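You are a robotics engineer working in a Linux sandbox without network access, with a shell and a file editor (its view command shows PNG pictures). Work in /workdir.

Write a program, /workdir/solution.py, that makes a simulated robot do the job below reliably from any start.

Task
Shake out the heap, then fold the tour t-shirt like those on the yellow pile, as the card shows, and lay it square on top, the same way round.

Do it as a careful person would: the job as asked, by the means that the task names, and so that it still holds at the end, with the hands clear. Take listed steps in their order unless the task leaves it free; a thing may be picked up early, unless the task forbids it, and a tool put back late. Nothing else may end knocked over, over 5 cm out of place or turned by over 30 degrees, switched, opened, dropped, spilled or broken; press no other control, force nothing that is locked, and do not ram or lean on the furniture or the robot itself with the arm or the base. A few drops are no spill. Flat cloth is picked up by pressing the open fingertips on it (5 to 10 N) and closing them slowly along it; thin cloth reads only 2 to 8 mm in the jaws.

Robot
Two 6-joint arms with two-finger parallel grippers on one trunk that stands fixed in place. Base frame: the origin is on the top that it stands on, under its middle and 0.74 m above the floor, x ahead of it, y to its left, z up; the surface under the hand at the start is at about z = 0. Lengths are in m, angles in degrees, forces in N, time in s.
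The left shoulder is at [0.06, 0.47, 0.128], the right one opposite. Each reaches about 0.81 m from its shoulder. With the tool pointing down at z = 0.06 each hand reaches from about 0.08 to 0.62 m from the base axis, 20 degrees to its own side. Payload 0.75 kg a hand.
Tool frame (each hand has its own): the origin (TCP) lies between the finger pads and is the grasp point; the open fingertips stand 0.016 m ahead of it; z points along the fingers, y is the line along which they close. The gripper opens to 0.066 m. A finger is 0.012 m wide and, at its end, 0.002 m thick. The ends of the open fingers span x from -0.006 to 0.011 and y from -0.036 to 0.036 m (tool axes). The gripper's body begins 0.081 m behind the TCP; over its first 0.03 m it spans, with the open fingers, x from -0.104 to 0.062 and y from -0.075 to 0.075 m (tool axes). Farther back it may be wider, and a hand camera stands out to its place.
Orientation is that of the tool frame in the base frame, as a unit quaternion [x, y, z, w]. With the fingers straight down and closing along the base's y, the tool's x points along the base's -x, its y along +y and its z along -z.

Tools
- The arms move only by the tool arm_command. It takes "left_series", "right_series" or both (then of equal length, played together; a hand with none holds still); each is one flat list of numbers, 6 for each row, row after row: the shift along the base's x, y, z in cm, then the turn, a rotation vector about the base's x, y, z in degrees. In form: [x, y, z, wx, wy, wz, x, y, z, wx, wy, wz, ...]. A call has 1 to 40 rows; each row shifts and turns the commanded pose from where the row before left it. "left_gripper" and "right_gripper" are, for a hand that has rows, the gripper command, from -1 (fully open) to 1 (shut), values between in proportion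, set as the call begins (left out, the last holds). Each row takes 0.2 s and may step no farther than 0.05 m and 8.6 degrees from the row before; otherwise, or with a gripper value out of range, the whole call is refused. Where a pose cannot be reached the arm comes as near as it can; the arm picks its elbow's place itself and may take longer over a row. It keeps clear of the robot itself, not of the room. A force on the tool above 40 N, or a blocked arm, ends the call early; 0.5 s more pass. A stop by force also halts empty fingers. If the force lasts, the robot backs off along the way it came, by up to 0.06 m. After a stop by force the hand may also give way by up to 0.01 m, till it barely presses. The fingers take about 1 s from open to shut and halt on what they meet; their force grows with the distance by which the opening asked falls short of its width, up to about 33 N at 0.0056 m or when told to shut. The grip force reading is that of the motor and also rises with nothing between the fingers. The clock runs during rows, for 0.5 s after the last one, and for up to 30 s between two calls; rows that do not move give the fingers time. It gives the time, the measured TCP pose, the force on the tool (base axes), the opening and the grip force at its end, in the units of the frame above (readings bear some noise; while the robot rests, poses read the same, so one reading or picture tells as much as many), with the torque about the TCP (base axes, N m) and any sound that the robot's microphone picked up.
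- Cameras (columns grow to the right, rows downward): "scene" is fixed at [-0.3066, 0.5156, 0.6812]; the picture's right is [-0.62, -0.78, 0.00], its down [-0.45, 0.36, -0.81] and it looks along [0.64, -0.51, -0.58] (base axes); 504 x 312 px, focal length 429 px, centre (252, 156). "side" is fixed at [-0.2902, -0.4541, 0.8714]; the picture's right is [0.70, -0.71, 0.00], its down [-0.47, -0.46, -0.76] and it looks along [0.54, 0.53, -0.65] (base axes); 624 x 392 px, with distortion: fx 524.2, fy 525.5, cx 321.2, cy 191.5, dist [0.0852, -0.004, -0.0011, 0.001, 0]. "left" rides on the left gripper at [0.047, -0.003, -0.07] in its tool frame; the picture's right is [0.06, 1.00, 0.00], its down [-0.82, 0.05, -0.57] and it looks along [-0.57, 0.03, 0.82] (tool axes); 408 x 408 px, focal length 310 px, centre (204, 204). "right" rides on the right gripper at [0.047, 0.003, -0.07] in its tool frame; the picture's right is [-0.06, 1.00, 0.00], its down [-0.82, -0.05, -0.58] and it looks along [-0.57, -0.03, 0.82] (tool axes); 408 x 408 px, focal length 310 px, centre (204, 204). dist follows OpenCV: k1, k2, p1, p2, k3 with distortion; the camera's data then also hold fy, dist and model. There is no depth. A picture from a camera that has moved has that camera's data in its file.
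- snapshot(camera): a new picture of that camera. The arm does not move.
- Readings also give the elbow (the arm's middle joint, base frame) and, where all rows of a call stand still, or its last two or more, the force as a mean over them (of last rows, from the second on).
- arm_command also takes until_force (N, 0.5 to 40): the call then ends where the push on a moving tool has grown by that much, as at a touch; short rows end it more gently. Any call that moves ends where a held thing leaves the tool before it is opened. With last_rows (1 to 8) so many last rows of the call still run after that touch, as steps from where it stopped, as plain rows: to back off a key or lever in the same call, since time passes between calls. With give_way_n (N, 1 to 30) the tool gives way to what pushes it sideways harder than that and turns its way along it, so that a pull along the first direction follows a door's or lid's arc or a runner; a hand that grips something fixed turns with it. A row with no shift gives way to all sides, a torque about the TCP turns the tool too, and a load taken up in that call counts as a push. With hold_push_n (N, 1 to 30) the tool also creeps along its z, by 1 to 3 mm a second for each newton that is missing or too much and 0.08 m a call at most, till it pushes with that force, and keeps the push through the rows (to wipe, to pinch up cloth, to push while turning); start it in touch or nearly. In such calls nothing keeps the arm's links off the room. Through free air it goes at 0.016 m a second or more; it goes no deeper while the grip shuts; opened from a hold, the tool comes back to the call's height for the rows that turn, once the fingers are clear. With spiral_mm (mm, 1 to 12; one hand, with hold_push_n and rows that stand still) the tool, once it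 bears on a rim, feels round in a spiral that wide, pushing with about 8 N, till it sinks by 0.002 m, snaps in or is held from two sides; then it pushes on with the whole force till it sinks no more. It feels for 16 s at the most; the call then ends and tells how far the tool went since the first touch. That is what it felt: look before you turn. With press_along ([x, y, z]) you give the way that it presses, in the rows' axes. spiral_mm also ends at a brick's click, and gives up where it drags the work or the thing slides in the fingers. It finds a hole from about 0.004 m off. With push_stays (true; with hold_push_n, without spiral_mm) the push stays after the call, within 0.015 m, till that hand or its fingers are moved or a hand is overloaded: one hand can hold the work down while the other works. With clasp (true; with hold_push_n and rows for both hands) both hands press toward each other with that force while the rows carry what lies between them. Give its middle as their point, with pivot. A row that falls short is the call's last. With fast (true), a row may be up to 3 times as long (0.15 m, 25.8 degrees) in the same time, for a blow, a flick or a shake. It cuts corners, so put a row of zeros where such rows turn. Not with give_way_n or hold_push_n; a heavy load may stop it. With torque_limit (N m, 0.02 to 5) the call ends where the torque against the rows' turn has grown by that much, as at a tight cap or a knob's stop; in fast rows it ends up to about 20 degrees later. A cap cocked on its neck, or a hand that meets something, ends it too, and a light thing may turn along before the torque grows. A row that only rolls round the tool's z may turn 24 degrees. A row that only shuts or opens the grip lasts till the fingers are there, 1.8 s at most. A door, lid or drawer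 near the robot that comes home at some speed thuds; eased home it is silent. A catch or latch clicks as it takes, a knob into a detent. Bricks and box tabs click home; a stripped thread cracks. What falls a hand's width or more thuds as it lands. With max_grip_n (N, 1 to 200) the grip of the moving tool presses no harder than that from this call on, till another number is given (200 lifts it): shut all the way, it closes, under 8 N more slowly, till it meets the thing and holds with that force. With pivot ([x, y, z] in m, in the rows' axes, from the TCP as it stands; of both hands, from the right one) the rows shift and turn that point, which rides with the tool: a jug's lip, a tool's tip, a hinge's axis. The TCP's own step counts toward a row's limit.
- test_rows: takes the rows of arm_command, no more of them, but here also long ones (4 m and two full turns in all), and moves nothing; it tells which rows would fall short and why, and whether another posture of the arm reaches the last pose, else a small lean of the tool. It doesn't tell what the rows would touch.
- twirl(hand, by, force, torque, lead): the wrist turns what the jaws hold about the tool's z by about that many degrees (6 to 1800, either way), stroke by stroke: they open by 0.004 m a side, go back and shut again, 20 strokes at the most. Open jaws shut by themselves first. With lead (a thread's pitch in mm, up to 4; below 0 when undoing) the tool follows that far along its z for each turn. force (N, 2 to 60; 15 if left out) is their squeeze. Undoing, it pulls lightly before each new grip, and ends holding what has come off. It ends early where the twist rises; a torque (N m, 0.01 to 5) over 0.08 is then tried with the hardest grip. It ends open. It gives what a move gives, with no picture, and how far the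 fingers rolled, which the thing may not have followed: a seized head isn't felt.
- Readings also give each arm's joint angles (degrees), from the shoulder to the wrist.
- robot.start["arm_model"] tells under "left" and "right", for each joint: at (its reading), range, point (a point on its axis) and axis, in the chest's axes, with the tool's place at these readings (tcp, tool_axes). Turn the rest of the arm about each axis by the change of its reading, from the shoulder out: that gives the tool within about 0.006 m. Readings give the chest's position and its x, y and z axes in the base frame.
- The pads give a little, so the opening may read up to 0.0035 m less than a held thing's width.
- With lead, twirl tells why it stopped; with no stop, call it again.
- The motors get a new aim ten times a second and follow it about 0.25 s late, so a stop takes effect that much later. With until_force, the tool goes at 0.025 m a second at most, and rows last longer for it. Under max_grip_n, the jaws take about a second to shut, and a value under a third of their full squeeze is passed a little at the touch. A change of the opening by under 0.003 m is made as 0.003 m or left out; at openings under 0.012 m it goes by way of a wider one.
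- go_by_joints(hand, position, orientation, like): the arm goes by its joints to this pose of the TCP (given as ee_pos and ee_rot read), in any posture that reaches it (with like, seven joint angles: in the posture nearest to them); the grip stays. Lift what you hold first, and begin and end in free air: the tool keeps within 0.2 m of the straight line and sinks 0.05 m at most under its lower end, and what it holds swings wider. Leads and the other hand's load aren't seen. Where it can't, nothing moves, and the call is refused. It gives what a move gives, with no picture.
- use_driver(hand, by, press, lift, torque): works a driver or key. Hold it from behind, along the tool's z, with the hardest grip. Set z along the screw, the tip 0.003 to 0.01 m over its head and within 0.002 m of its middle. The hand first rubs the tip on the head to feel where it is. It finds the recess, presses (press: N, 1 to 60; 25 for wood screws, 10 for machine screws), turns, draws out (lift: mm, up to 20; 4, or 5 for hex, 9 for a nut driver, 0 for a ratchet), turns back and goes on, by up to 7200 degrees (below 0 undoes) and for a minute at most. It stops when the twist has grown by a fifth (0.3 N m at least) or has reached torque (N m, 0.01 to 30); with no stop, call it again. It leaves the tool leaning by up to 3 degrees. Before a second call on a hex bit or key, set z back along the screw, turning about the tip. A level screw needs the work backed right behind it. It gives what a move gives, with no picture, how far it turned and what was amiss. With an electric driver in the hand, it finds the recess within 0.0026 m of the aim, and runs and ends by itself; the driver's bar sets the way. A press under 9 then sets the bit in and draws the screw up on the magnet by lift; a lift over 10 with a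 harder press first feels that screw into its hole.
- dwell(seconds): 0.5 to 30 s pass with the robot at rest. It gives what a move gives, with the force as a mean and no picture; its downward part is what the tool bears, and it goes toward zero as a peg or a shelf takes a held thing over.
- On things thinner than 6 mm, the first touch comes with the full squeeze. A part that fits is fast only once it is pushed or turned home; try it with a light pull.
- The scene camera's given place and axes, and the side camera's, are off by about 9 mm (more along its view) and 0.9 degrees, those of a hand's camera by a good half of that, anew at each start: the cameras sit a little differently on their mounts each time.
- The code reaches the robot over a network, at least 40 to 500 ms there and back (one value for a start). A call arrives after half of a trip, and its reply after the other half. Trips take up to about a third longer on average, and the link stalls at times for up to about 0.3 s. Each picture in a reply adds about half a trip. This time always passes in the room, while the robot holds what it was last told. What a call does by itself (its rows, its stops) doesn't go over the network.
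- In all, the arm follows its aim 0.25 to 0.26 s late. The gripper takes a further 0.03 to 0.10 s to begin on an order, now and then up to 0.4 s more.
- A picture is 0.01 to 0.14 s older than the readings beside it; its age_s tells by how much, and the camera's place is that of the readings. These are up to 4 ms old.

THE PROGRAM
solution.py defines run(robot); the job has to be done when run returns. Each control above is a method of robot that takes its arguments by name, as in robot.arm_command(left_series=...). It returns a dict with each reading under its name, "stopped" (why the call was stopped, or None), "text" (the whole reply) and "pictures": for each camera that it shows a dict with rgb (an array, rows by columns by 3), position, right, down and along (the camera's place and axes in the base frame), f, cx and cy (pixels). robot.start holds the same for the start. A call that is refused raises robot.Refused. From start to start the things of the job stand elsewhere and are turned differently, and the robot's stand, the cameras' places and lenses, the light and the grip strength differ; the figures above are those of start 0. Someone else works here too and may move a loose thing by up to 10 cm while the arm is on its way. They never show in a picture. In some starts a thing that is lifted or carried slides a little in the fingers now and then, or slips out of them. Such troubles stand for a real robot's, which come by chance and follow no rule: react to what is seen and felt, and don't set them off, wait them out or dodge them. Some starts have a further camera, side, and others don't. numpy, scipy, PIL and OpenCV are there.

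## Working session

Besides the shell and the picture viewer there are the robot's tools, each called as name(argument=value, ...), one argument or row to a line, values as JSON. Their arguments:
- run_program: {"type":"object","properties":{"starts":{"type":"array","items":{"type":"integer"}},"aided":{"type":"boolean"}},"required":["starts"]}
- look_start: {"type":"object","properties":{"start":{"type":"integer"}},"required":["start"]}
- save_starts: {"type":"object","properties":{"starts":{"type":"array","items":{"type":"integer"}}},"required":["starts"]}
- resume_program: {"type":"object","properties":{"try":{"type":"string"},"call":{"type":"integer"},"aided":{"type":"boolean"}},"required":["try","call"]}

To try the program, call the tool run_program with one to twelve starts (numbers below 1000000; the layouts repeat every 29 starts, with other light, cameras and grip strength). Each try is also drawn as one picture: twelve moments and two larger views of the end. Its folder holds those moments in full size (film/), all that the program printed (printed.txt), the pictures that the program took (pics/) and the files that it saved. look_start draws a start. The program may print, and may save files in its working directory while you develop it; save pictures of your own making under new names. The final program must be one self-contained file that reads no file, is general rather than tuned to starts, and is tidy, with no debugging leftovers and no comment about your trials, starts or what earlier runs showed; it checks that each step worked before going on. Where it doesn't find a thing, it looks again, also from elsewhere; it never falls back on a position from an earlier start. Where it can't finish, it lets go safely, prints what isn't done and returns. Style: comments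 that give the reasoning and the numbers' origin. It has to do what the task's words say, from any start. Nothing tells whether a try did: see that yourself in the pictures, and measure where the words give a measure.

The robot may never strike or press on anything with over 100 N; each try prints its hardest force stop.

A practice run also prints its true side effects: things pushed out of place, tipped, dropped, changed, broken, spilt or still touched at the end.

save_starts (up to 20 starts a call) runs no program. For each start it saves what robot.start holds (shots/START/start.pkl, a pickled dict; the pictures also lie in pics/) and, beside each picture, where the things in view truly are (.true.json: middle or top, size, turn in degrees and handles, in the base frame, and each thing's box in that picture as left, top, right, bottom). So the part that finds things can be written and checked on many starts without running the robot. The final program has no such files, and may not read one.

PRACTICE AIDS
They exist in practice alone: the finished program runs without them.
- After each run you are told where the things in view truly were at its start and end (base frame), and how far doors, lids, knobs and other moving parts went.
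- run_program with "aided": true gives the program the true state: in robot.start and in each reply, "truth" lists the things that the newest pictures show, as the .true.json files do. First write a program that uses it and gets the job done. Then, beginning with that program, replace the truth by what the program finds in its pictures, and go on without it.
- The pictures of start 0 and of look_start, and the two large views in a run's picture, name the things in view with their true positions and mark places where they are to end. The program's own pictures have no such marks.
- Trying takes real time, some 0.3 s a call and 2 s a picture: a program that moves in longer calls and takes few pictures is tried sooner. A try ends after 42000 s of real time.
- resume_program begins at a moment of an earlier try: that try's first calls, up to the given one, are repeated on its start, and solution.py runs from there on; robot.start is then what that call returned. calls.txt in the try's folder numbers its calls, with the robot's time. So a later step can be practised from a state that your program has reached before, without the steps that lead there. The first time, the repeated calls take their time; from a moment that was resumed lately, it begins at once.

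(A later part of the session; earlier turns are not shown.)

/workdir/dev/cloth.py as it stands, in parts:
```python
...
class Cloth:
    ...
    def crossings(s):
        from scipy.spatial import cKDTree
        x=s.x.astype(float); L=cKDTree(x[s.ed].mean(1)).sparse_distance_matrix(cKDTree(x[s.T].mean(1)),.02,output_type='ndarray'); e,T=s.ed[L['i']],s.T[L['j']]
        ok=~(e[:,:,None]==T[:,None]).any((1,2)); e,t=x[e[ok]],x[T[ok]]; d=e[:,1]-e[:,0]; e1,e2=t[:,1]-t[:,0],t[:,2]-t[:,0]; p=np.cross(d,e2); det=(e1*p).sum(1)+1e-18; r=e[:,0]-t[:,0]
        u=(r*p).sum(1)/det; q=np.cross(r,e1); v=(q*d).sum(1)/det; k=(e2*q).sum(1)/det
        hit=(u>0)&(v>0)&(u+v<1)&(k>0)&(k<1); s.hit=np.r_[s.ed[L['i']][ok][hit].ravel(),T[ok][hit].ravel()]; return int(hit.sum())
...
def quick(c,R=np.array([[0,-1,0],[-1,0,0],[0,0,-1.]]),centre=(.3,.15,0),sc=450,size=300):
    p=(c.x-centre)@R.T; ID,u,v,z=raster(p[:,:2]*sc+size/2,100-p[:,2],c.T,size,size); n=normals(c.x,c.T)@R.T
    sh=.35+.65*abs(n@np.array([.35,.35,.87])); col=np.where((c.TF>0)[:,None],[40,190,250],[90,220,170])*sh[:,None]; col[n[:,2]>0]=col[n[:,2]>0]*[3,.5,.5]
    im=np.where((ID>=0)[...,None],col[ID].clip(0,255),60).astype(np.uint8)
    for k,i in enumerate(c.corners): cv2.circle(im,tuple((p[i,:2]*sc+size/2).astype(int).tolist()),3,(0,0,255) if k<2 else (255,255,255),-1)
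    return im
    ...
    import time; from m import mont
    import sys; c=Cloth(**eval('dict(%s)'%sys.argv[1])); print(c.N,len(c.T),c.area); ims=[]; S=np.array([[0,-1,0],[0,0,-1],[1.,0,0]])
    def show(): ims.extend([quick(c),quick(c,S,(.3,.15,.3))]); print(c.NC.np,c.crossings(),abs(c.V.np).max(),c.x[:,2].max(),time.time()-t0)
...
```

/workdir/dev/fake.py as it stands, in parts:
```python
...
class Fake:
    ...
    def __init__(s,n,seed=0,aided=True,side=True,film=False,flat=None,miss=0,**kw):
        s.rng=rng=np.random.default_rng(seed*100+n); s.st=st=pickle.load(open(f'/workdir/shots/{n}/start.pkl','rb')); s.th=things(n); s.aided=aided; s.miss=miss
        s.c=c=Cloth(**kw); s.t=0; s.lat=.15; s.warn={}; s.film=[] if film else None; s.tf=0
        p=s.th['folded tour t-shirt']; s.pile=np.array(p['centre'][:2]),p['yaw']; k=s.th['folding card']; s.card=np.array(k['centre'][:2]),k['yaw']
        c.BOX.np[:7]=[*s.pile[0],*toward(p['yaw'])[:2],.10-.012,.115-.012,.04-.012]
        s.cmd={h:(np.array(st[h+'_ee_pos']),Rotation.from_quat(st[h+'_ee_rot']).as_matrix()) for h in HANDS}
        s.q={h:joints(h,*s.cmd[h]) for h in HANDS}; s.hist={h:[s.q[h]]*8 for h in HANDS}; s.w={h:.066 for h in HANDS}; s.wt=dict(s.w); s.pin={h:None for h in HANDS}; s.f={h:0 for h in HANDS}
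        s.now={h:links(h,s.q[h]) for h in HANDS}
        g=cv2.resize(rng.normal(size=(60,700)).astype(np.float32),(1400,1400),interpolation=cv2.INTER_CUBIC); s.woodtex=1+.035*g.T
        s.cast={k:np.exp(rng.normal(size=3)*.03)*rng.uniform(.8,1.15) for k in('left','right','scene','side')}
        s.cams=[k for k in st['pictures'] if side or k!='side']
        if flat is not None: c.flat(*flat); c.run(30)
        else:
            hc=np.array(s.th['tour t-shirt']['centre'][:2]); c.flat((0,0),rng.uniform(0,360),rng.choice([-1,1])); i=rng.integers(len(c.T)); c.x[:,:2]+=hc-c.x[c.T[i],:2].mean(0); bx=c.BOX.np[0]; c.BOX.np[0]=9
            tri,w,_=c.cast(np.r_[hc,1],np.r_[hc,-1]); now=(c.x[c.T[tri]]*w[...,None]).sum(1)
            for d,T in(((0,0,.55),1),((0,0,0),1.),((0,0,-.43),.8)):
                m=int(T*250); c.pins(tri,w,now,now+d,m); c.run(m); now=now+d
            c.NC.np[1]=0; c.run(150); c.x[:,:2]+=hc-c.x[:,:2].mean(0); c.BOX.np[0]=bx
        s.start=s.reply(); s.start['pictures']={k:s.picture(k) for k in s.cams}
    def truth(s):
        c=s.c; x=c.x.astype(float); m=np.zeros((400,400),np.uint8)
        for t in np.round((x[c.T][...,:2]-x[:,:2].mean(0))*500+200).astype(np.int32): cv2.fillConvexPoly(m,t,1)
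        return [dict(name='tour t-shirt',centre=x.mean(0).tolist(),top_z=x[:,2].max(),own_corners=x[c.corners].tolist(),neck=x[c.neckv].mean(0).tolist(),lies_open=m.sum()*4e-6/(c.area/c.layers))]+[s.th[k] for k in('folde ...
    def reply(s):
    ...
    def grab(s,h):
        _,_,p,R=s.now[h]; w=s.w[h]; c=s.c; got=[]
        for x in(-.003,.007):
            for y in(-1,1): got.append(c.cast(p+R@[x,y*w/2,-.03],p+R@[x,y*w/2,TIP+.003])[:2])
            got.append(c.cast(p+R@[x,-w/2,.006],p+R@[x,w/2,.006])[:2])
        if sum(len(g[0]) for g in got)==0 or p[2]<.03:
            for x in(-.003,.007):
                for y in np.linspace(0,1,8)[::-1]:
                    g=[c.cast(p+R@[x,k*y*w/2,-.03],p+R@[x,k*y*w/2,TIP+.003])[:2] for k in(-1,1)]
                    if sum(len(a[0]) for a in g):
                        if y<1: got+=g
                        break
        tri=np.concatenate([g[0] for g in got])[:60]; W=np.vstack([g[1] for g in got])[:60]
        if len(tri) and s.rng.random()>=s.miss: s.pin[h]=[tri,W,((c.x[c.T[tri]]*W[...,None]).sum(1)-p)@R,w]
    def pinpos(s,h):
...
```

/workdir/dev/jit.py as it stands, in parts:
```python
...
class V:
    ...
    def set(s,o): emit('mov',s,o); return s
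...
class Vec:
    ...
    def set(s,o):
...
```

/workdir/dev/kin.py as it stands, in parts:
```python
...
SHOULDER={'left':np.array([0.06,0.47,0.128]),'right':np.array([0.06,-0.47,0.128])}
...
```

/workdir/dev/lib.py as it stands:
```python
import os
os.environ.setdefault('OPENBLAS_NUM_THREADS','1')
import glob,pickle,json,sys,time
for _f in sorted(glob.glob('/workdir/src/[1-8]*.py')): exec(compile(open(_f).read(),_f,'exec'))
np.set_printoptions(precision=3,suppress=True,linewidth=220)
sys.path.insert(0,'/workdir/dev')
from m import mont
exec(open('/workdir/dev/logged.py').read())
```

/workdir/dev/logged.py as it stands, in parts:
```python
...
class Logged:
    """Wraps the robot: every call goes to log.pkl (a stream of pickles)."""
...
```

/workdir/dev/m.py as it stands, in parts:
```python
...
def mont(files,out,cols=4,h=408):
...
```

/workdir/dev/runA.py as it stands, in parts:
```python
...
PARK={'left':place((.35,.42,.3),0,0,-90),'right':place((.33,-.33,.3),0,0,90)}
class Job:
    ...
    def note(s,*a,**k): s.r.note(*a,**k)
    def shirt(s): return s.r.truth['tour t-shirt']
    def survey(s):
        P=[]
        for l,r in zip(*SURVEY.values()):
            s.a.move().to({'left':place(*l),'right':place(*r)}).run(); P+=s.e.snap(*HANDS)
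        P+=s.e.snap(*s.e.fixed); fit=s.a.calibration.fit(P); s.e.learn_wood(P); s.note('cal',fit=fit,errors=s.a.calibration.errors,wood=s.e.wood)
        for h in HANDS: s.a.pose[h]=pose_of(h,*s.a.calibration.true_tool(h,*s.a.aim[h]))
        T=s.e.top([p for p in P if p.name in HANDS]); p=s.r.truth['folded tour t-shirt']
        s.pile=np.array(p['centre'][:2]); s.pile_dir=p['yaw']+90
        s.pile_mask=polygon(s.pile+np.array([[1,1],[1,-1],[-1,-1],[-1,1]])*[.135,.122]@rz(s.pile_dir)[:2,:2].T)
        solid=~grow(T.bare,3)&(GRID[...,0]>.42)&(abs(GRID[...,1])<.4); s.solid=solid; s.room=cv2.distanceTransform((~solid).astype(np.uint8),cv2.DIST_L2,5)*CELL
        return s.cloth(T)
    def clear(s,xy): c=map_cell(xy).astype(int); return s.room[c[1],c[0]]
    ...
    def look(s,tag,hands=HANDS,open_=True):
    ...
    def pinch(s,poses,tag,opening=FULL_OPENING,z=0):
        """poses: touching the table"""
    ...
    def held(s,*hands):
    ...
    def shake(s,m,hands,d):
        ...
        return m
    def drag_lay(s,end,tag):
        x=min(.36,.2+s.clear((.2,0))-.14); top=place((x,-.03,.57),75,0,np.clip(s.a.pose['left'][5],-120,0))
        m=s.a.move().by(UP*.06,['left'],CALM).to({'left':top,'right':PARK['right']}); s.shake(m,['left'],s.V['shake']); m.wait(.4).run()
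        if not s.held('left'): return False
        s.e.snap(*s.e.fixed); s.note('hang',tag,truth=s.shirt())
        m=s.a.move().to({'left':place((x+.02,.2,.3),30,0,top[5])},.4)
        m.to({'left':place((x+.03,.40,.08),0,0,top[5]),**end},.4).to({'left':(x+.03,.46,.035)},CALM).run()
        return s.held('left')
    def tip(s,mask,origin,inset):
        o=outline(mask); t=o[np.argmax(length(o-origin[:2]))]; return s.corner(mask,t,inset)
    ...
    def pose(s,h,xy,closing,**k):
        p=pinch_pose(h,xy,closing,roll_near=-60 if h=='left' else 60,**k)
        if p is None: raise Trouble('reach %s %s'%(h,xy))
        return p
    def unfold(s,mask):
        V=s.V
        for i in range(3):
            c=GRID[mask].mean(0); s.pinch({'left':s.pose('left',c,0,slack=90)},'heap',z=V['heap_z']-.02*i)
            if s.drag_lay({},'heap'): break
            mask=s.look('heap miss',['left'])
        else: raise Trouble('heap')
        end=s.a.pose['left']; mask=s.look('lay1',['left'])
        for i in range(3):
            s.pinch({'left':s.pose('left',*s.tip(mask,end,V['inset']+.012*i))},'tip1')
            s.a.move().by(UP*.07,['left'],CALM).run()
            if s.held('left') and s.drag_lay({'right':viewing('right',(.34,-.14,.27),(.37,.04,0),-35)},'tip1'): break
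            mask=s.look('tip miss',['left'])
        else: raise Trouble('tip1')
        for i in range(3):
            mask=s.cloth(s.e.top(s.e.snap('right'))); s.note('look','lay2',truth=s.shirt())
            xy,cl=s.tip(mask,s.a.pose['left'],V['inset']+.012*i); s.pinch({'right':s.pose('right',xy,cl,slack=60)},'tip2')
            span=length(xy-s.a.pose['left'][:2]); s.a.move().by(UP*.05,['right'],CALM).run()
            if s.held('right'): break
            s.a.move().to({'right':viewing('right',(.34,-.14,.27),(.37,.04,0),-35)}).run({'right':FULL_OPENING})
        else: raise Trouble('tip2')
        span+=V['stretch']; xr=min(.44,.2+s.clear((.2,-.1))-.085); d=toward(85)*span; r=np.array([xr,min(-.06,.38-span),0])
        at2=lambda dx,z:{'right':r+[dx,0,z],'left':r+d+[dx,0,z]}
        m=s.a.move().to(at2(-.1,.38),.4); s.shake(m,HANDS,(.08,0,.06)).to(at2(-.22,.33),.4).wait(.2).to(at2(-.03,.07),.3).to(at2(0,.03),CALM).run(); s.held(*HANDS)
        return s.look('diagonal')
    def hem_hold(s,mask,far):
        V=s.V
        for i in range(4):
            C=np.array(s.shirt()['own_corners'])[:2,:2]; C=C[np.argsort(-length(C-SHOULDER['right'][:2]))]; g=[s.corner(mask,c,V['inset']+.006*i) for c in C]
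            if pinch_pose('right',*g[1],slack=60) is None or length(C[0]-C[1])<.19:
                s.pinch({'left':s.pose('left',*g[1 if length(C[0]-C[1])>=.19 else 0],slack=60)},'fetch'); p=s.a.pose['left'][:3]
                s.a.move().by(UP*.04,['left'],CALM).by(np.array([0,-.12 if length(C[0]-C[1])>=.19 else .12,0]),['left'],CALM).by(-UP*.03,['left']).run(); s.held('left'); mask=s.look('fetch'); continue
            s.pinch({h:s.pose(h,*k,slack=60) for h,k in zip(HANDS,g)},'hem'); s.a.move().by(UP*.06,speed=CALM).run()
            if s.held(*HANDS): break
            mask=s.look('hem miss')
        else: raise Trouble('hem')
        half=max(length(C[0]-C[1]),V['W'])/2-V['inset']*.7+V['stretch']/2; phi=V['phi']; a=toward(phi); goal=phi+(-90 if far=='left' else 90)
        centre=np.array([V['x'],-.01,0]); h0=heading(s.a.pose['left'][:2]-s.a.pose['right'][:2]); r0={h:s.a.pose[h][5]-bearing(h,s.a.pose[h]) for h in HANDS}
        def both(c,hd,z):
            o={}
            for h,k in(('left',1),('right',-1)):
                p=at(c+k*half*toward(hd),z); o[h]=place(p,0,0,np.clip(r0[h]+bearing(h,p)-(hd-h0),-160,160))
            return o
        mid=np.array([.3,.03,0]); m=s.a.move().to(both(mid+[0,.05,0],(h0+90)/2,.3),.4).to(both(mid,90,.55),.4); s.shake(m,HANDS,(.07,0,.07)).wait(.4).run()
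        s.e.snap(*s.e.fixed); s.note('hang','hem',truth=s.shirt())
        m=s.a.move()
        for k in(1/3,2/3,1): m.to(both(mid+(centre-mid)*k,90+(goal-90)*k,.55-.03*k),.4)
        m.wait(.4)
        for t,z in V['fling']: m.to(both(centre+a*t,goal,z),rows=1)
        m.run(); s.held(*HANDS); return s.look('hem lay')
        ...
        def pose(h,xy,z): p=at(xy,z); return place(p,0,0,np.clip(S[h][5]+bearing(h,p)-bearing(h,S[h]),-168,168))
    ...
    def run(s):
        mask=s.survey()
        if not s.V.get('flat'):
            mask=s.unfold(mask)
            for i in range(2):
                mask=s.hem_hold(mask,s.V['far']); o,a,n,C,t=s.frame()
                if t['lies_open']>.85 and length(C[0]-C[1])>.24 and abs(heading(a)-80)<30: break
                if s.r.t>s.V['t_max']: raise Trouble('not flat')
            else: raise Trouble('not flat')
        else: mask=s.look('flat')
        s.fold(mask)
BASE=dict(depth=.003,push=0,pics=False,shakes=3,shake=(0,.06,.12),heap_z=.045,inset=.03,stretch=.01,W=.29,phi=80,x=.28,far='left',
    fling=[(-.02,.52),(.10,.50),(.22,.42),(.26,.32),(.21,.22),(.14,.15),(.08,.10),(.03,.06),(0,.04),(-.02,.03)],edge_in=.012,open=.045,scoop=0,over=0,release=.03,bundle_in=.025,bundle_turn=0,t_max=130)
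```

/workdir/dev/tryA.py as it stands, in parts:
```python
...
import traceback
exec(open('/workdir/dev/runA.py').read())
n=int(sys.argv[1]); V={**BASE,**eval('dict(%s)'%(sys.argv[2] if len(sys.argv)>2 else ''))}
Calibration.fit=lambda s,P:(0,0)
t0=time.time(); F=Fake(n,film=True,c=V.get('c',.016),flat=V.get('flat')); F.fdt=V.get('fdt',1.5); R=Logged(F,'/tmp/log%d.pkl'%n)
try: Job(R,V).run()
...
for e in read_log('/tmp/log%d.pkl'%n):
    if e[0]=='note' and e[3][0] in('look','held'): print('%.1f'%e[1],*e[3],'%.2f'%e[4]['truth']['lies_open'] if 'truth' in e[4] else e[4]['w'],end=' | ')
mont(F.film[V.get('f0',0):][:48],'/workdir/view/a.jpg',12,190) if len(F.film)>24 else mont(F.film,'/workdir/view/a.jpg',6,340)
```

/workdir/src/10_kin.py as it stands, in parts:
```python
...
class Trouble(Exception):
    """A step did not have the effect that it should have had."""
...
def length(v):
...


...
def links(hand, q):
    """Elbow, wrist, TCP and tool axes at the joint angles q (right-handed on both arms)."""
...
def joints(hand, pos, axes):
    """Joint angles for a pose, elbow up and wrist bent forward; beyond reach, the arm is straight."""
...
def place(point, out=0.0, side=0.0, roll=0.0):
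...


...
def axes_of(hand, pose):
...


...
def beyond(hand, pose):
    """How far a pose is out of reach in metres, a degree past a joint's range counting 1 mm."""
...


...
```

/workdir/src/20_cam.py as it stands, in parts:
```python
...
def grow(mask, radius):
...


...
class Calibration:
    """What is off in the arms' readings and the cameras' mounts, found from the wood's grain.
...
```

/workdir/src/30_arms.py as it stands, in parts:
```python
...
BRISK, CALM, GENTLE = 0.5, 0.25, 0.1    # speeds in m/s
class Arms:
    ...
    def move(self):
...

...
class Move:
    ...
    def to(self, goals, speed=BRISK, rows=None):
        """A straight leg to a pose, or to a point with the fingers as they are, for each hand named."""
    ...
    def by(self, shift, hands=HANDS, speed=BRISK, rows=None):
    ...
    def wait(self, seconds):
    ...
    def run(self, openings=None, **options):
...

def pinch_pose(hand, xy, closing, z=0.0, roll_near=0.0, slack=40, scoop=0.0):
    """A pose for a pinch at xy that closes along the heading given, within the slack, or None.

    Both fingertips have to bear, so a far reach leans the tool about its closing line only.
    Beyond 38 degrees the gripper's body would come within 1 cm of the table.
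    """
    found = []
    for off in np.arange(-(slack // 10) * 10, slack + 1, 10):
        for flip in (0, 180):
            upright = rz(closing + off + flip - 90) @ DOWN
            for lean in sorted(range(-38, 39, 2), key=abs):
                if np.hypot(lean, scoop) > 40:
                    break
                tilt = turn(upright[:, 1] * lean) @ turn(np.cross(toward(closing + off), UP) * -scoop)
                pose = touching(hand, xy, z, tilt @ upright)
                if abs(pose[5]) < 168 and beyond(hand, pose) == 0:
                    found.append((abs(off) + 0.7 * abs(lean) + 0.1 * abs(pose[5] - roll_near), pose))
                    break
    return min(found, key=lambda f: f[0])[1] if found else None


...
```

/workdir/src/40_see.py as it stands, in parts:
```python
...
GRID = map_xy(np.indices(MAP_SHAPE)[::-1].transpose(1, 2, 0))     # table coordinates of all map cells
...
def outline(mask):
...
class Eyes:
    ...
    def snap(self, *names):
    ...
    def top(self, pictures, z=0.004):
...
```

View /workdir/view/a.jpg

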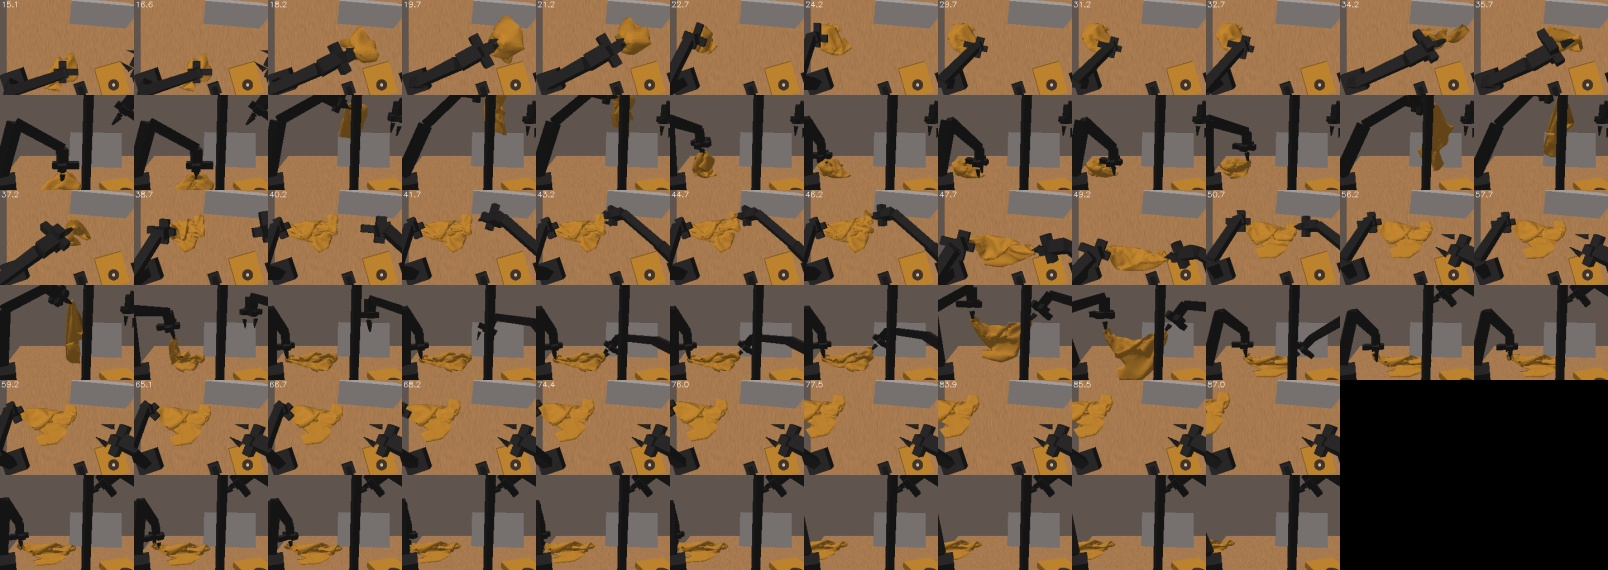

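```bash
cd /workdir/dev; python3 - <<'EOF'
s=open('../src/30_arms.py').read()
s=s.replace("def pinch_pose(hand, xy, closing, z=0.0, roll_near=0.0, slack=40, scoop=0.0):","def pinch_pose(hand, xy, closing, room, z=0.0, roll_near=0.0, slack=40, scoop=0.0):")
s=s.replace("""                if abs(pose[5]) < 168 and beyond(hand, pose) == 0:""","""                if abs(pose[5]) < 168 and beyond(hand, pose) == 0 and room.gap(hand, pose) > 0.008:""")
s=s.replace("for lean in sorted(range(-38, 39, 2), key=abs):","for lean in sorted(range(-38, 39, 4), key=abs) if scoop == 0 else (0, -8, 8, -16, 16):").replace("range(-38, 39, 4)","range(-36, 37, 4)")
open('../src/30_arms.py','w').write(s)
open('../src/40_see.py','a').write('''

class Room:
    """What the hands have to keep clear of: the card, the cameras' post and the arms' own feet."""
    # Points on the outside of a gripper, from the extents in the robot's description.
    GRIPPER = np.array([[x, y, z] for z in (-0.081, -0.111) for x, y in
                        ((0.062, 0), (-0.104, -0.02), (-0.104, 0.02), (-0.025, -0.075), (-0.025, 0.075),
                         (0.025, -0.075), (0.025, 0.075))] + [[0, -0.04, TIP], [0, 0.04, TIP]])

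    def __init__(self, top):
        # The card is what hides the wood beyond the work area; it leans back by 20 degrees.
        self.card = ~grow(top.bare, 3) & (GRID[..., 0] > 0.42) & (abs(GRID[..., 1]) < 0.42)
        foot = GRID[::4, ::4][self.card[::4, ::4]]
        self.cloud = cKDTree([at(p + (0.34 * z, 0), z) for z in np.arange(0, 0.28, 0.018) for p in foot])

    def gap(self, hand, pose):
        axes = axes_of(hand, pose)
        elbow, wrist = links(hand, joints(hand, pose[:3], axes))[:2]
        body = pose[:3] + self.GRIPPER @ axes.T
        arm = np.vstack([np.linspace(elbow, wrist, 8), np.linspace(wrist, pose[:3] - 0.1 * axes[:, 2], 3)])
        points, radii = np.vstack([body, arm]), np.r_[np.zeros(len(body)), np.full(len(arm), 0.035)]
        post = length(points[:, :2]) - np.where(points[:, 2] < 0.07, 0.05, 0.025)
        own = length(body[:, :2] - SHOULDER[hand][:2])[body[:, 2] < 0.19] - 0.085
        return min((np.minimum(self.cloud.query(points)[0], post) - radii).min(), own.min(initial=1))
''')
s=open('runA.py').read()
s=s.replace("s.solid=solid;","s.solid=solid; s.R=Room(T);").replace("pinch_pose(h,xy,closing,roll","pinch_pose(h,xy,closing,s.R,roll").replace("pinch_pose('right',*g[1],slack=60)","pinch_pose('right',*g[1],s.R,slack=60)")
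s=s.replace("def drag_lay(s,end,tag):","def drag_lay(s,end,tag,y=.46):").replace("(x+.03,.40,.08)","(x+.03,y-.06,.08)").replace("(x+.03,.46,.035)","(x+.03,y,.035)").replace("place((x+.02,.2,.3),30","place((x+.02,y/2-.03,.3),30")
s=s.replace("x=min(.36,.2+s.clear((.2,0))-.14)","x=min(.34,.2+s.clear((.2,0))-.16)")
a=s.index("            if pinch_pose('right',*g[1]"); b=s.index("            s.pinch({h:s.pose(h,*k,slack=60)")
s=s[:a]+"""            o=outline(mask); deep=[length(o-c).min() for c in C]; s.note('hems',C=C,deep=deep)
            if pinch_pose('right',*g[1],s.R,slack=60) is None or length(C[0]-C[1])<.17 or (max(deep)>.05 and i==0 and s.n==0):
                k=int(np.argmin(deep)); s.pinch({'left':s.pose('left',*g[k],slack=90)},'fetch'); s.a.move().by(UP*.07,['left'],CALM).to({'right':PARK['right']}).run()
                if s.held('left'): s.drag_lay({},'fetch',.36)
                mask=s.look('fetch'); continue
"""+s[b:]
s=s.replace("        else: raise Trouble('hem')\n","        else: raise Trouble('hem')\n        s.n+=1\n")
s=s.replace("mask=s.look('lay1',['left'])\n","mask=s.look('lay1',['left'])\n        if V['quick']: return mask\n").replace("BASE=dict(","BASE=dict(quick=False,")
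s=s.replace("""        for i in range(2):
                mask=s.hem_hold""","""        for i in range(3):
                mask=s.hem_hold""")
open('runA.py','w').write(s)
s=open('tryA.py').read()
s=s.replace("'/workdir/view/a.jpg'","'/workdir/view/t%d.jpg'%n").replace(",12,190)",",10,226)").replace("[:48]","[:40]")
open('tryA.py','w').write(s)
EOF
(python3 tryA.py 0 "quick=True,fdt=2" > /tmp/o0 2>&1 &  python3 tryA.py 12 "quick=True,far='right',fdt=2" >/tmp/o1 2>&1; wait); cat /tmp/o0 /tmp/o1
```

```text
Traceback (most recent call last):
  File "/workdir/dev/tryA.py", line 7, in <module>
    try: Job(R,V).run()
         ~~~~~~~~~~~~^^
  File "<string>", line 159, in run
  File "<string>", line 97, in hem_hold
lib.Trouble: hem
158 91.6599999999989 44.28088903427124 {}
20.3 held {'left': 0.002} | 23.6 held {'left': 0.002} | 27.0 look lay1 0.29 | 32.3 held {'left': 0.002} | 36.1 held {'left': 0.002} | 39.4 held {'left': 0.002} | 42.1 look fetch 0.50 | 48.5 held {'left': 0.002} | 52.6 held {'left': 0.002} | 55.9 held {'left': 0.002} | 58.5 look fetch 0.33 | 65.0 held {'left': 0.002} | 68.8 held {'left': 0.002} | 72.1 held {'left': 0.002} | 74.8 look fetch 0.35 | 81.2 held {'left': 0.002} | 85.1 held {'left': 0.002} | 88.4 held {'left': 0.002} | 91.1 look fetch 0.41 | Traceback (most recent call last):
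  File "/workdir/dev/tryA.py", line 7, in <module>
    try: Job(R,V).run()
         ~~~~~~~~~~~~^^
  File "<string>", line 159, in run
  File "<string>", line 97, in hem_hold
lib.Trouble: hem
121 95.05999999999823 50.89150357246399 {}
20.3 held {'left': 0.002} | 23.6 held {'left': 0.002} | 27.0 look lay1 0.29 | 32.5 held {'left': 0.002} | 36.3 held {'left': 0.002} | 39.6 held {'left': 0.002} | 42.3 look fetch 0.30 | 49.7 held {'left': 0.002} | 53.6 held {'left': 0.002} | 56.9 held {'left': 0.002} | 60.3 look fetch 0.23 | 67.6 held {'left': 0.002} | 71.4 held {'left': 0.002} | 74.7 held {'left': 0.002} | 78.2 look fetch 0.31 | 84.6 held {'left': 0.002} | 88.5 held {'left': 0.002} | 91.8 held {'left': 0.002} | 94.5 look fetch 0.28 | 
```

View /workdir/view/t0.jpg

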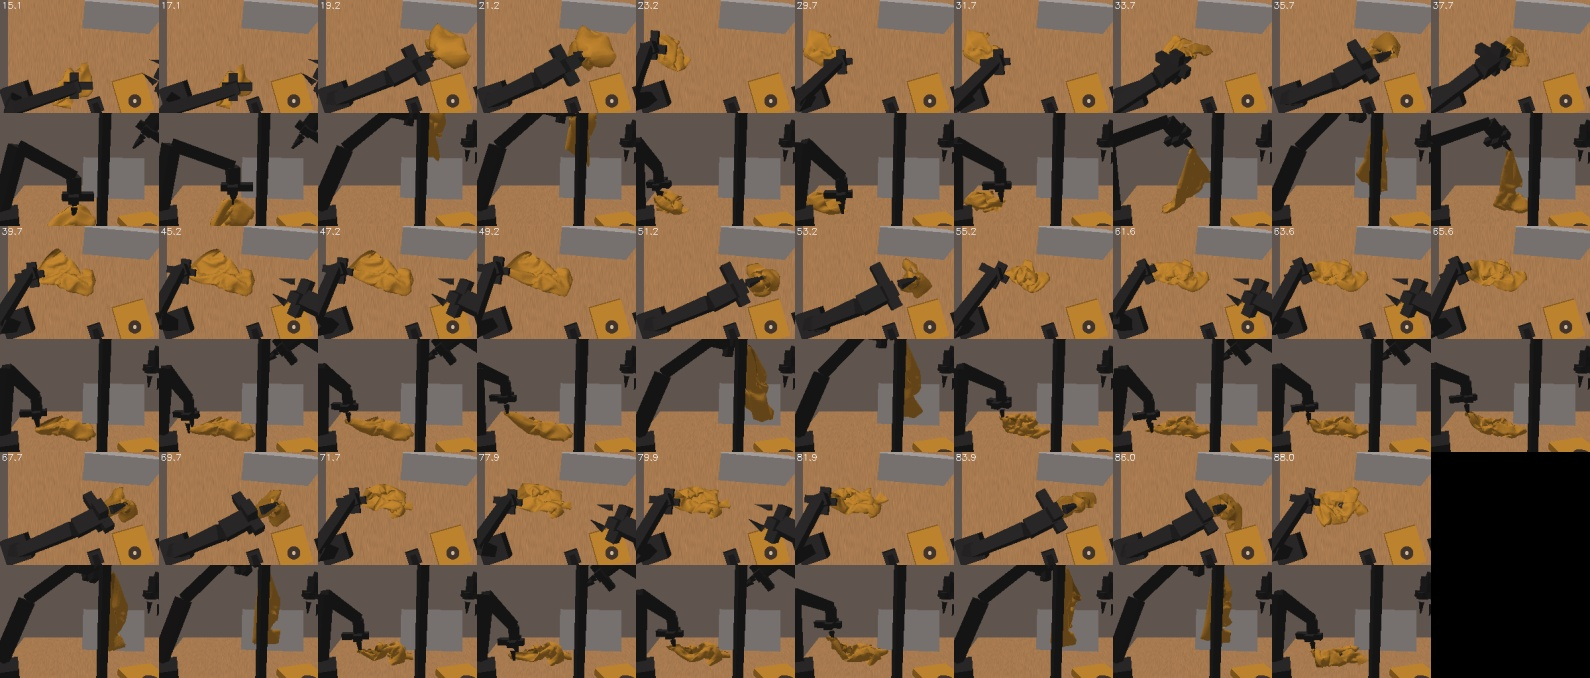

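```bash
cd /workdir/dev; python3 - <<'EOF'
s=open('runA.py').read()
a=s.index("    def drag_lay"); b=s.index("    def tip(")
s=s[:a]+"""    def drag_lay(s,end,tag,back=False):
        x=min(.34,.2+s.clear((.2,0))-.16); A,B=(np.array([.40,.44]),np.array([x-.02,-.05])) if back else (np.array([x,-.04]),np.array([x+.04,.47])); roll=np.clip(s.a.pose['left'][5],-120,0)
        top=place(at(A,.56),40,0,roll)
        m=s.a.move().by(UP*.06,['left'],CALM).to({'left':top,'right':PARK['right']}); s.shake(m,['left'],s.V['shake']); m.wait(.4).run()
        if not s.held('left'): return False
        s.e.snap(*s.e.fixed); s.note('hang',tag,truth=s.shirt())
        m=s.a.move().to({'left':place(at(A+(B-A)*.15,.4),30,0,roll)},.4).to({'left':place(at(A+(B-A)*.5,.2),0,0,roll)},.4)
        m.to({'left':at(A+(B-A)*.85,.07),**end},.4).to({'left':at(B,.035)},CALM).run()
        return s.held('left')
"""+s[b:]
s=s.replace("s.drag_lay({},'fetch',.36)","s.drag_lay({},'fetch',True)")
open('runA.py','w').write(s)
s=open('tryA.py').read()
s=s.replace("    if e[0]=='note' and","    if e[0]=='note' and e[3][0] in('hems','dims'): print(str(e[4]).replace('\\n',''))\n    if e[0]=='note' and").replace("in('look','held')","in('look',)")
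open('tryA.py','w').write(s)
EOF
(python3 tryA.py 0 "quick=True,fdt=2" > /tmp/o0 2>&1 &  python3 tryA.py 12 "quick=True,far='right',fdt=2" >/tmp/o1 2>&1; wait); cat /tmp/o0 /tmp/o1
```

```text
Traceback (most recent call last):
  File "/workdir/dev/tryA.py", line 7, in <module>
    try: Job(R,V).run()
         ~~~~~~~~~~~~^^
  File "<string>", line 163, in run
lib.Trouble: not flat
53 105.51999999999614 54.796507358551025 {'overstretch': (0.109, 99.2), 'arms': (0.017, 87.2)}
27.2 look lay1 0.32 | {'C': array([[0.269, 0.322],       [0.238, 0.238]]), 'deep': [np.float64(0.05836345466974594), np.float64(0.0018285948801492868)]}
42.3 look fetch 0.50 | {'C': array([[ 0.351,  0.125],       [ 0.281, -0.082]]), 'deep': [np.float64(0.09510892063611953), np.float64(0.0025624957110226506)]}
63.6 look hem lay 0.39 | {'C': array([[ 0.312,  0.129],       [ 0.131, -0.046]]), 'deep': [np.float64(0.0011198933563427796), np.float64(0.0011078789454290127)]}
85.2 look hem lay 0.57 | {'C': array([[ 0.373, -0.04 ],       [ 0.179, -0.019]]), 'deep': [np.float64(0.04763201346786806), np.float64(0.028225633596220177)]}
104.9 look hem lay 0.49 | Traceback (most recent call last):
  File "/workdir/dev/tryA.py", line 7, in <module>
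    try: Job(R,V).run()
         ~~~~~~~~~~~~^^
  File "<string>", line 160, in run
  File "<string>", line 98, in hem_hold
lib.Trouble: hem
89 152.8800000000044 80.8723554611206 {'overstretch': (0.141, 77.3), 'arms': (0.007, 65.8)}
27.2 look lay1 0.36 | {'C': array([[0.5  , 0.259],       [0.339, 0.296]]), 'deep': [np.float64(0.0014274570519419746), np.float64(0.05205141528920529)]}
42.5 look fetch 0.45 | {'C': array([[ 0.363,  0.14 ],       [ 0.29 , -0.042]]), 'deep': [np.float64(0.07316241112555064), np.float64(0.010470024146772788)]}
63.2 look hem lay 0.32 | {'C': array([[ 0.28 ,  0.07 ],       [ 0.385, -0.073]]), 'deep': [np.float64(0.000275202570506825), np.float64(0.02881039580175542)]}
83.0 look hem lay 0.38 | {'C': array([[ 0.383, -0.   ],       [ 0.229, -0.026]]), 'deep': [np.float64(0.002547014624290938), np.float64(0.049220489856512964)]}
99.7 look fetch 0.44 | {'C': array([[ 0.304,  0.07 ],       [ 0.321, -0.094]]), 'deep': [np.float64(0.05514946303850573), np.float64(0.0018088819963000176)]}
116.4 look fetch 0.44 | {'C': array([[ 0.284,  0.07 ],       [ 0.332, -0.085]]), 'deep': [np.float64(0.06250237950866594), np.float64(0.0029926145295015843)]}
134.8 look fetch 0.45 | {'C': array([[ 0.337,  0.081],       [ 0.347, -0.067]]), 'deep': [np.float64(0.054492027100358865), np.float64(0.008360882937580782)]}
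152.3 look fetch 0.46 | 
```

View /workdir/view/t0.jpg

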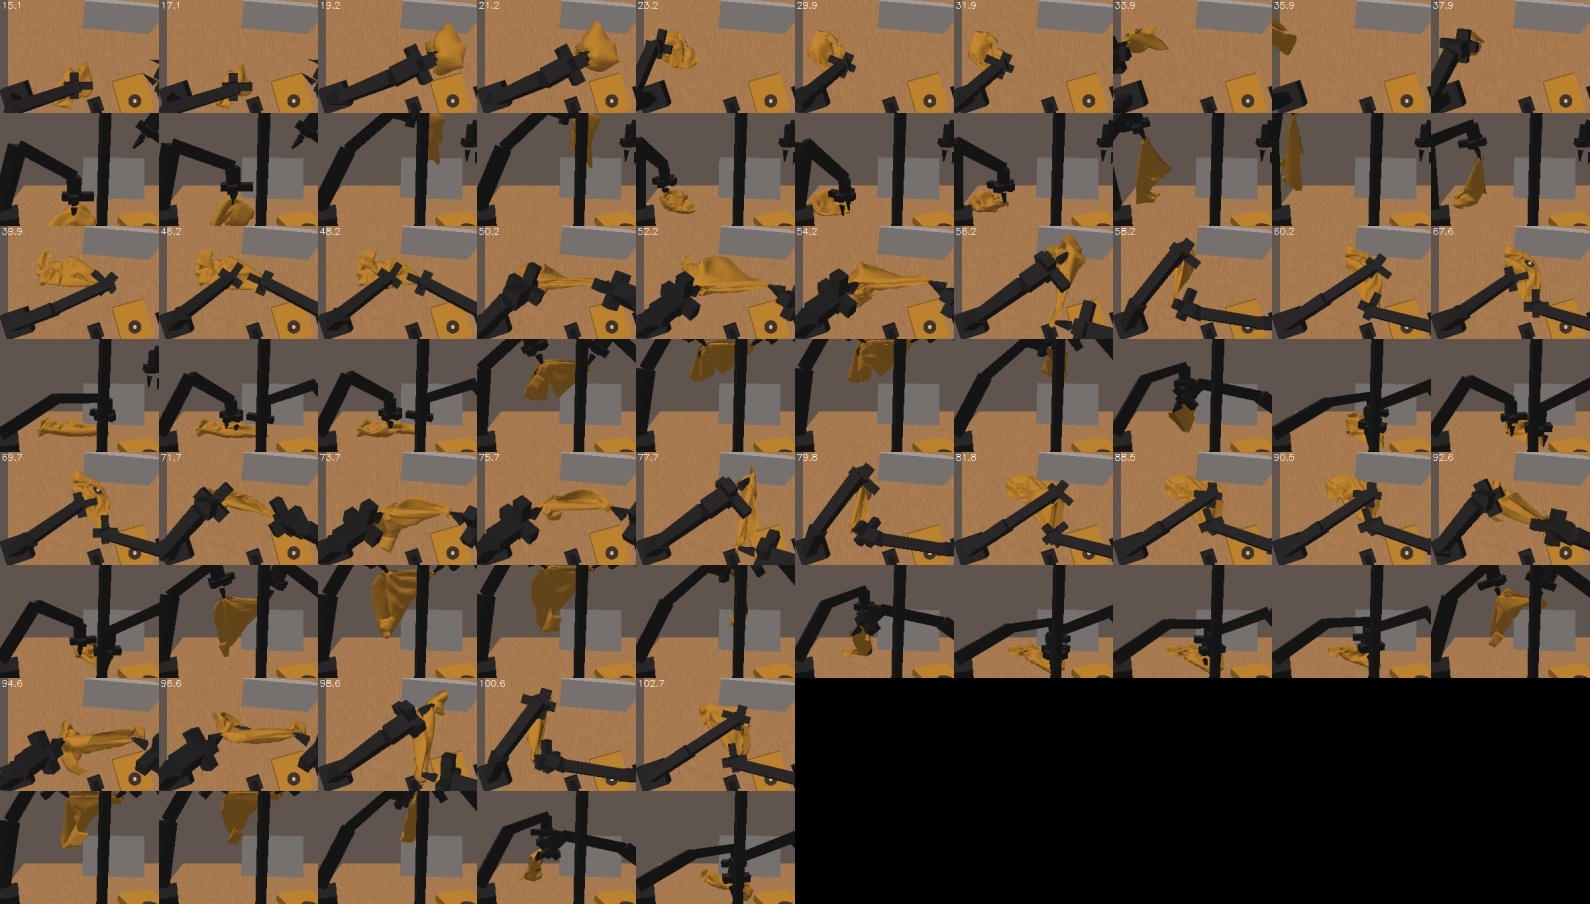

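```bash
cd /workdir/dev; python3 - <<'EOF'
s=open('fake.py').read()
s=s.replace("        if len(tri) and s.rng.random()","""        if len(tri):
            u=(c.uv[c.T[tri]]*W[...,None]).sum(1); from scipy.cluster.hierarchy import fclusterdata
            g=fclusterdata(np.vstack([u,u[:1]]),.06,'distance')[:-1]; s.grabs.append('%s%s'%(h[0].upper(),''.join('(%d,%d)'%tuple(u[g==k].mean(0)*100) for k in set(g))))
        if len(tri) and s.rng.random()""").replace("s.warn={};","s.warn={}; s.grabs=[];")
open('fake.py','w').write(s)
EOF
cat > many.py <<'EOF'
# usage: many.py tag starts "variant"
from fake import *
import traceback,multiprocessing as mp
from cloth import quick
exec(open('/workdir/dev/runA.py').read())
Calibration.fit=lambda s,P:(0,0)
V={**BASE,**eval('dict(%s)'%(sys.argv[2] if len(sys.argv)>2 else ''))}
def one(n):
    F=Fake(n%29,seed=n//29,c=V.get('c',.016),flat=V.get('flat')); R=Logged(F,'/tmp/log%d.pkl'%n); ims=[]; txt=[]; note=R.note
    def note2(*a,**k):
        note(*a,**k)
        if a[0]=='look':
            im=quick(F.c,centre=(.3,.1,0),sc=300,size=230); cv2.putText(im,'%d %s %.2f'%(n,a[1],k['truth']['lies_open']),(2,12),0,.45,(255,255,255),1); ims.append(im)
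            if a[1]==V.get('until'): raise Trouble('until')
    R.note=note2
    try: Job(R,V).run()
    except Trouble as e: txt.append(str(e))
    except Exception: txt.append(traceback.format_exc()[-400:])
    print(n,'t%.0f x%d'%(F.t,F.c.crossings()),*F.grabs,F.warn,*txt,flush=True); return ims
with mp.Pool(2,maxtasksperchild=1) as p: out=p.map(one,eval(sys.argv[1]),1)
k=min(7,max(map(len,out))); mont([i for o in out for i in (o[-k:]+[o[0]*0]*k)[:k]],'/workdir/view/a.jpg',k*max(1,7//k),230)
EOF
python3 many.py "range(8)" "until='diagonal'"
```

```text
0 t54 x45 L(1,25) L(-12,2) R(18,35) {} until
1 t55 x20 L(-1,5)(9,30)(0,34)(2,27) L(10,6)(4,1)(-4,3) R(-12,41)(-4,41) {} until
3 t57 x53 L(-5,22)(16,37)(12,29) L(10,1) R(-12,41) {} until
2 t55 x67 L(14,40)(2,27)(-12,36) L(-12,2) R(18,30) {} until
4 t55 x56 L(-3,13)(11,33) L(-18,36) R(12,2) {} until
5 t55 x29 L(2,8)(6,27)(3,40) L(-19,32) R(12,2) {} until
6 t55 x17 L(-4,14)(-8,43)(0,38) L(9,0)(14,4) R(-10,40)(-16,38) {} until
7 t55 x72 L(6,12)(6,25)(-4,35)(-11,34) L(-6,2)(-14,7)(-13,14) R(16,38) {} until
```

View /workdir/view/a.jpg

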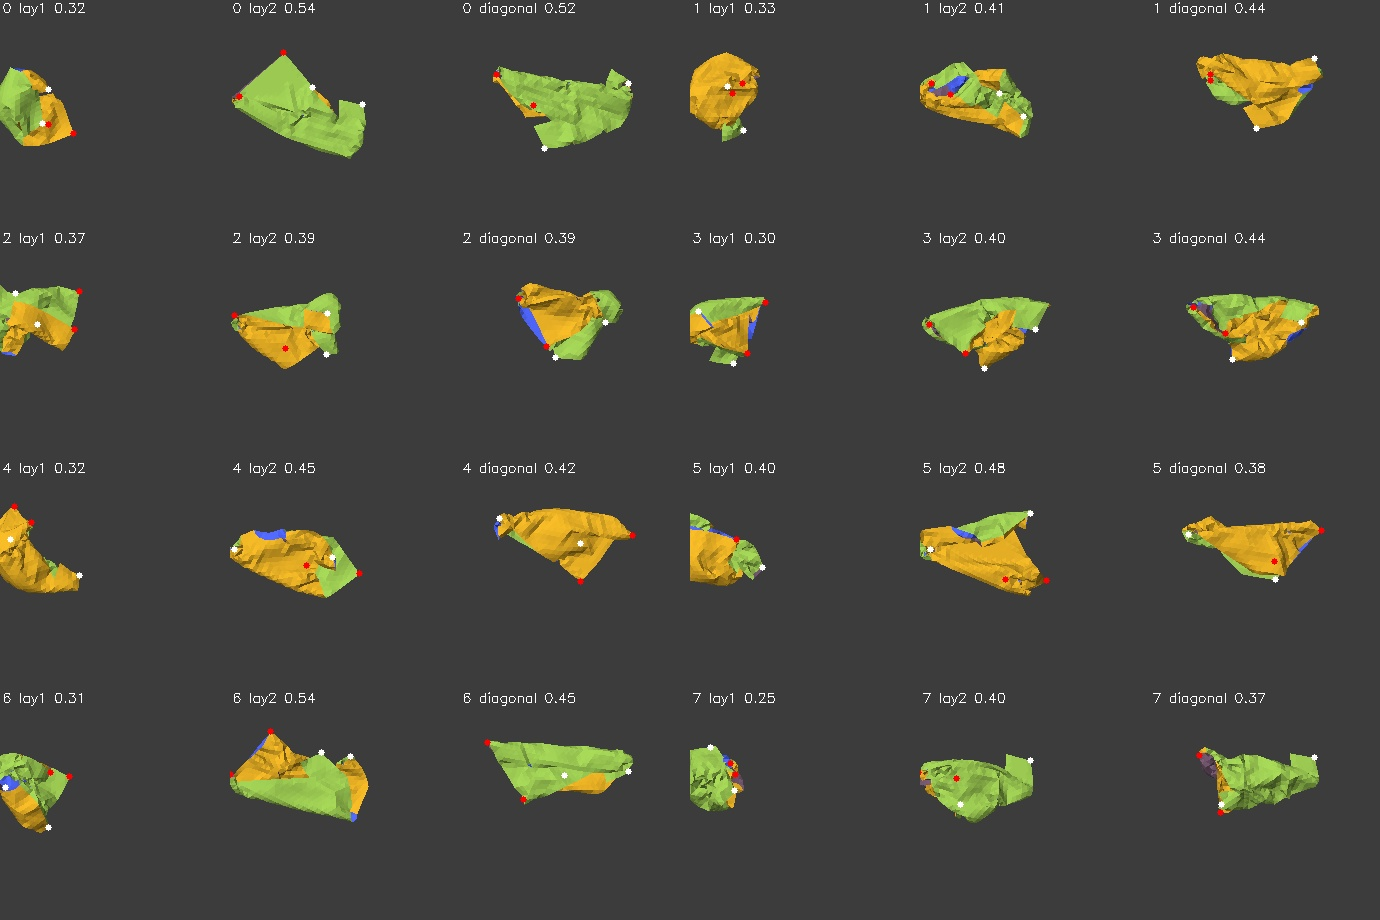

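```bash
cd /workdir/dev; (python3 tryA.py 0 "flat=((.28,-.03),80,-1),fdt=1.3,c=.011" > /tmp/o0 2>&1 &  python3 tryA.py 12 "flat=((.28,-.03),80,-1),scoop=30,c=.011,fdt=1.3" >/tmp/o1 2>&1; wait); cat /tmp/o0 /tmp/o1
```

```text
Traceback (most recent call last):
  File "/workdir/dev/tryA.py", line 7, in <module>
    try: Job(R,V).run()
         ~~~~~~~~~~~~^^
  File "<string>", line 165, in run
  File "<string>", line 135, in fold
  File "<string>", line 58, in pose
lib.Trouble: reach left [0.541 0.268]
0 14.539999999999779 2.3198628425598145 {}
13.9 look flat 1.02 | {'half': np.float64(0.14977103494136376), 'L': np.float64(0.45452300404946044), 'span': np.float64(0.469320354559573)}
Traceback (most recent call last):
  File "/workdir/dev/tryA.py", line 13, in <module>
    mont(F.film[V.get('f0',0):][:40],'/workdir/view/t%d.jpg'%n,10,226) if len(F.film)>24 else mont(F.film,'/workdir/view/t%d.jpg'%n,6,340)
                                                                                              ~~~~^^^^^^^^^^^^^^^^^^^^^^^^^^^^^^^^^^^^^^^^
  File "/workdir/dev/m.py", line 10, in mont
    W=max(r.shape[1] for r in rows)
ValueError: max() iterable argument is empty
Traceback (most recent call last):
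  File "/workdir/dev/tryA.py", line 7, in <module>
    try: Job(R,V).run()
         ~~~~~~~~~~~~^^
  File "<string>", line 165, in run
  File "<string>", line 135, in fold
  File "<string>", line 58, in pose
lib.Trouble: reach left [0.544 0.305]
0 14.539999999999779 2.2814507484436035 {}
13.9 look flat 1.01 | {'half': np.float64(0.14980130747131995), 'L': np.float64(0.4546784573613093), 'span': np.float64(0.4509610178572441)}
Traceback (most recent call last):
  File "/workdir/dev/tryA.py", line 13, in <module>
    mont(F.film[V.get('f0',0):][:40],'/workdir/view/t%d.jpg'%n,10,226) if len(F.film)>24 else mont(F.film,'/workdir/view/t%d.jpg'%n,6,340)
                                                                                              ~~~~^^^^^^^^^^^^^^^^^^^^^^^^^^^^^^^^^^^^^^^^
  File "/workdir/dev/m.py", line 10, in mont
    W=max(r.shape[1] for r in rows)
ValueError: max() iterable argument is empty
```

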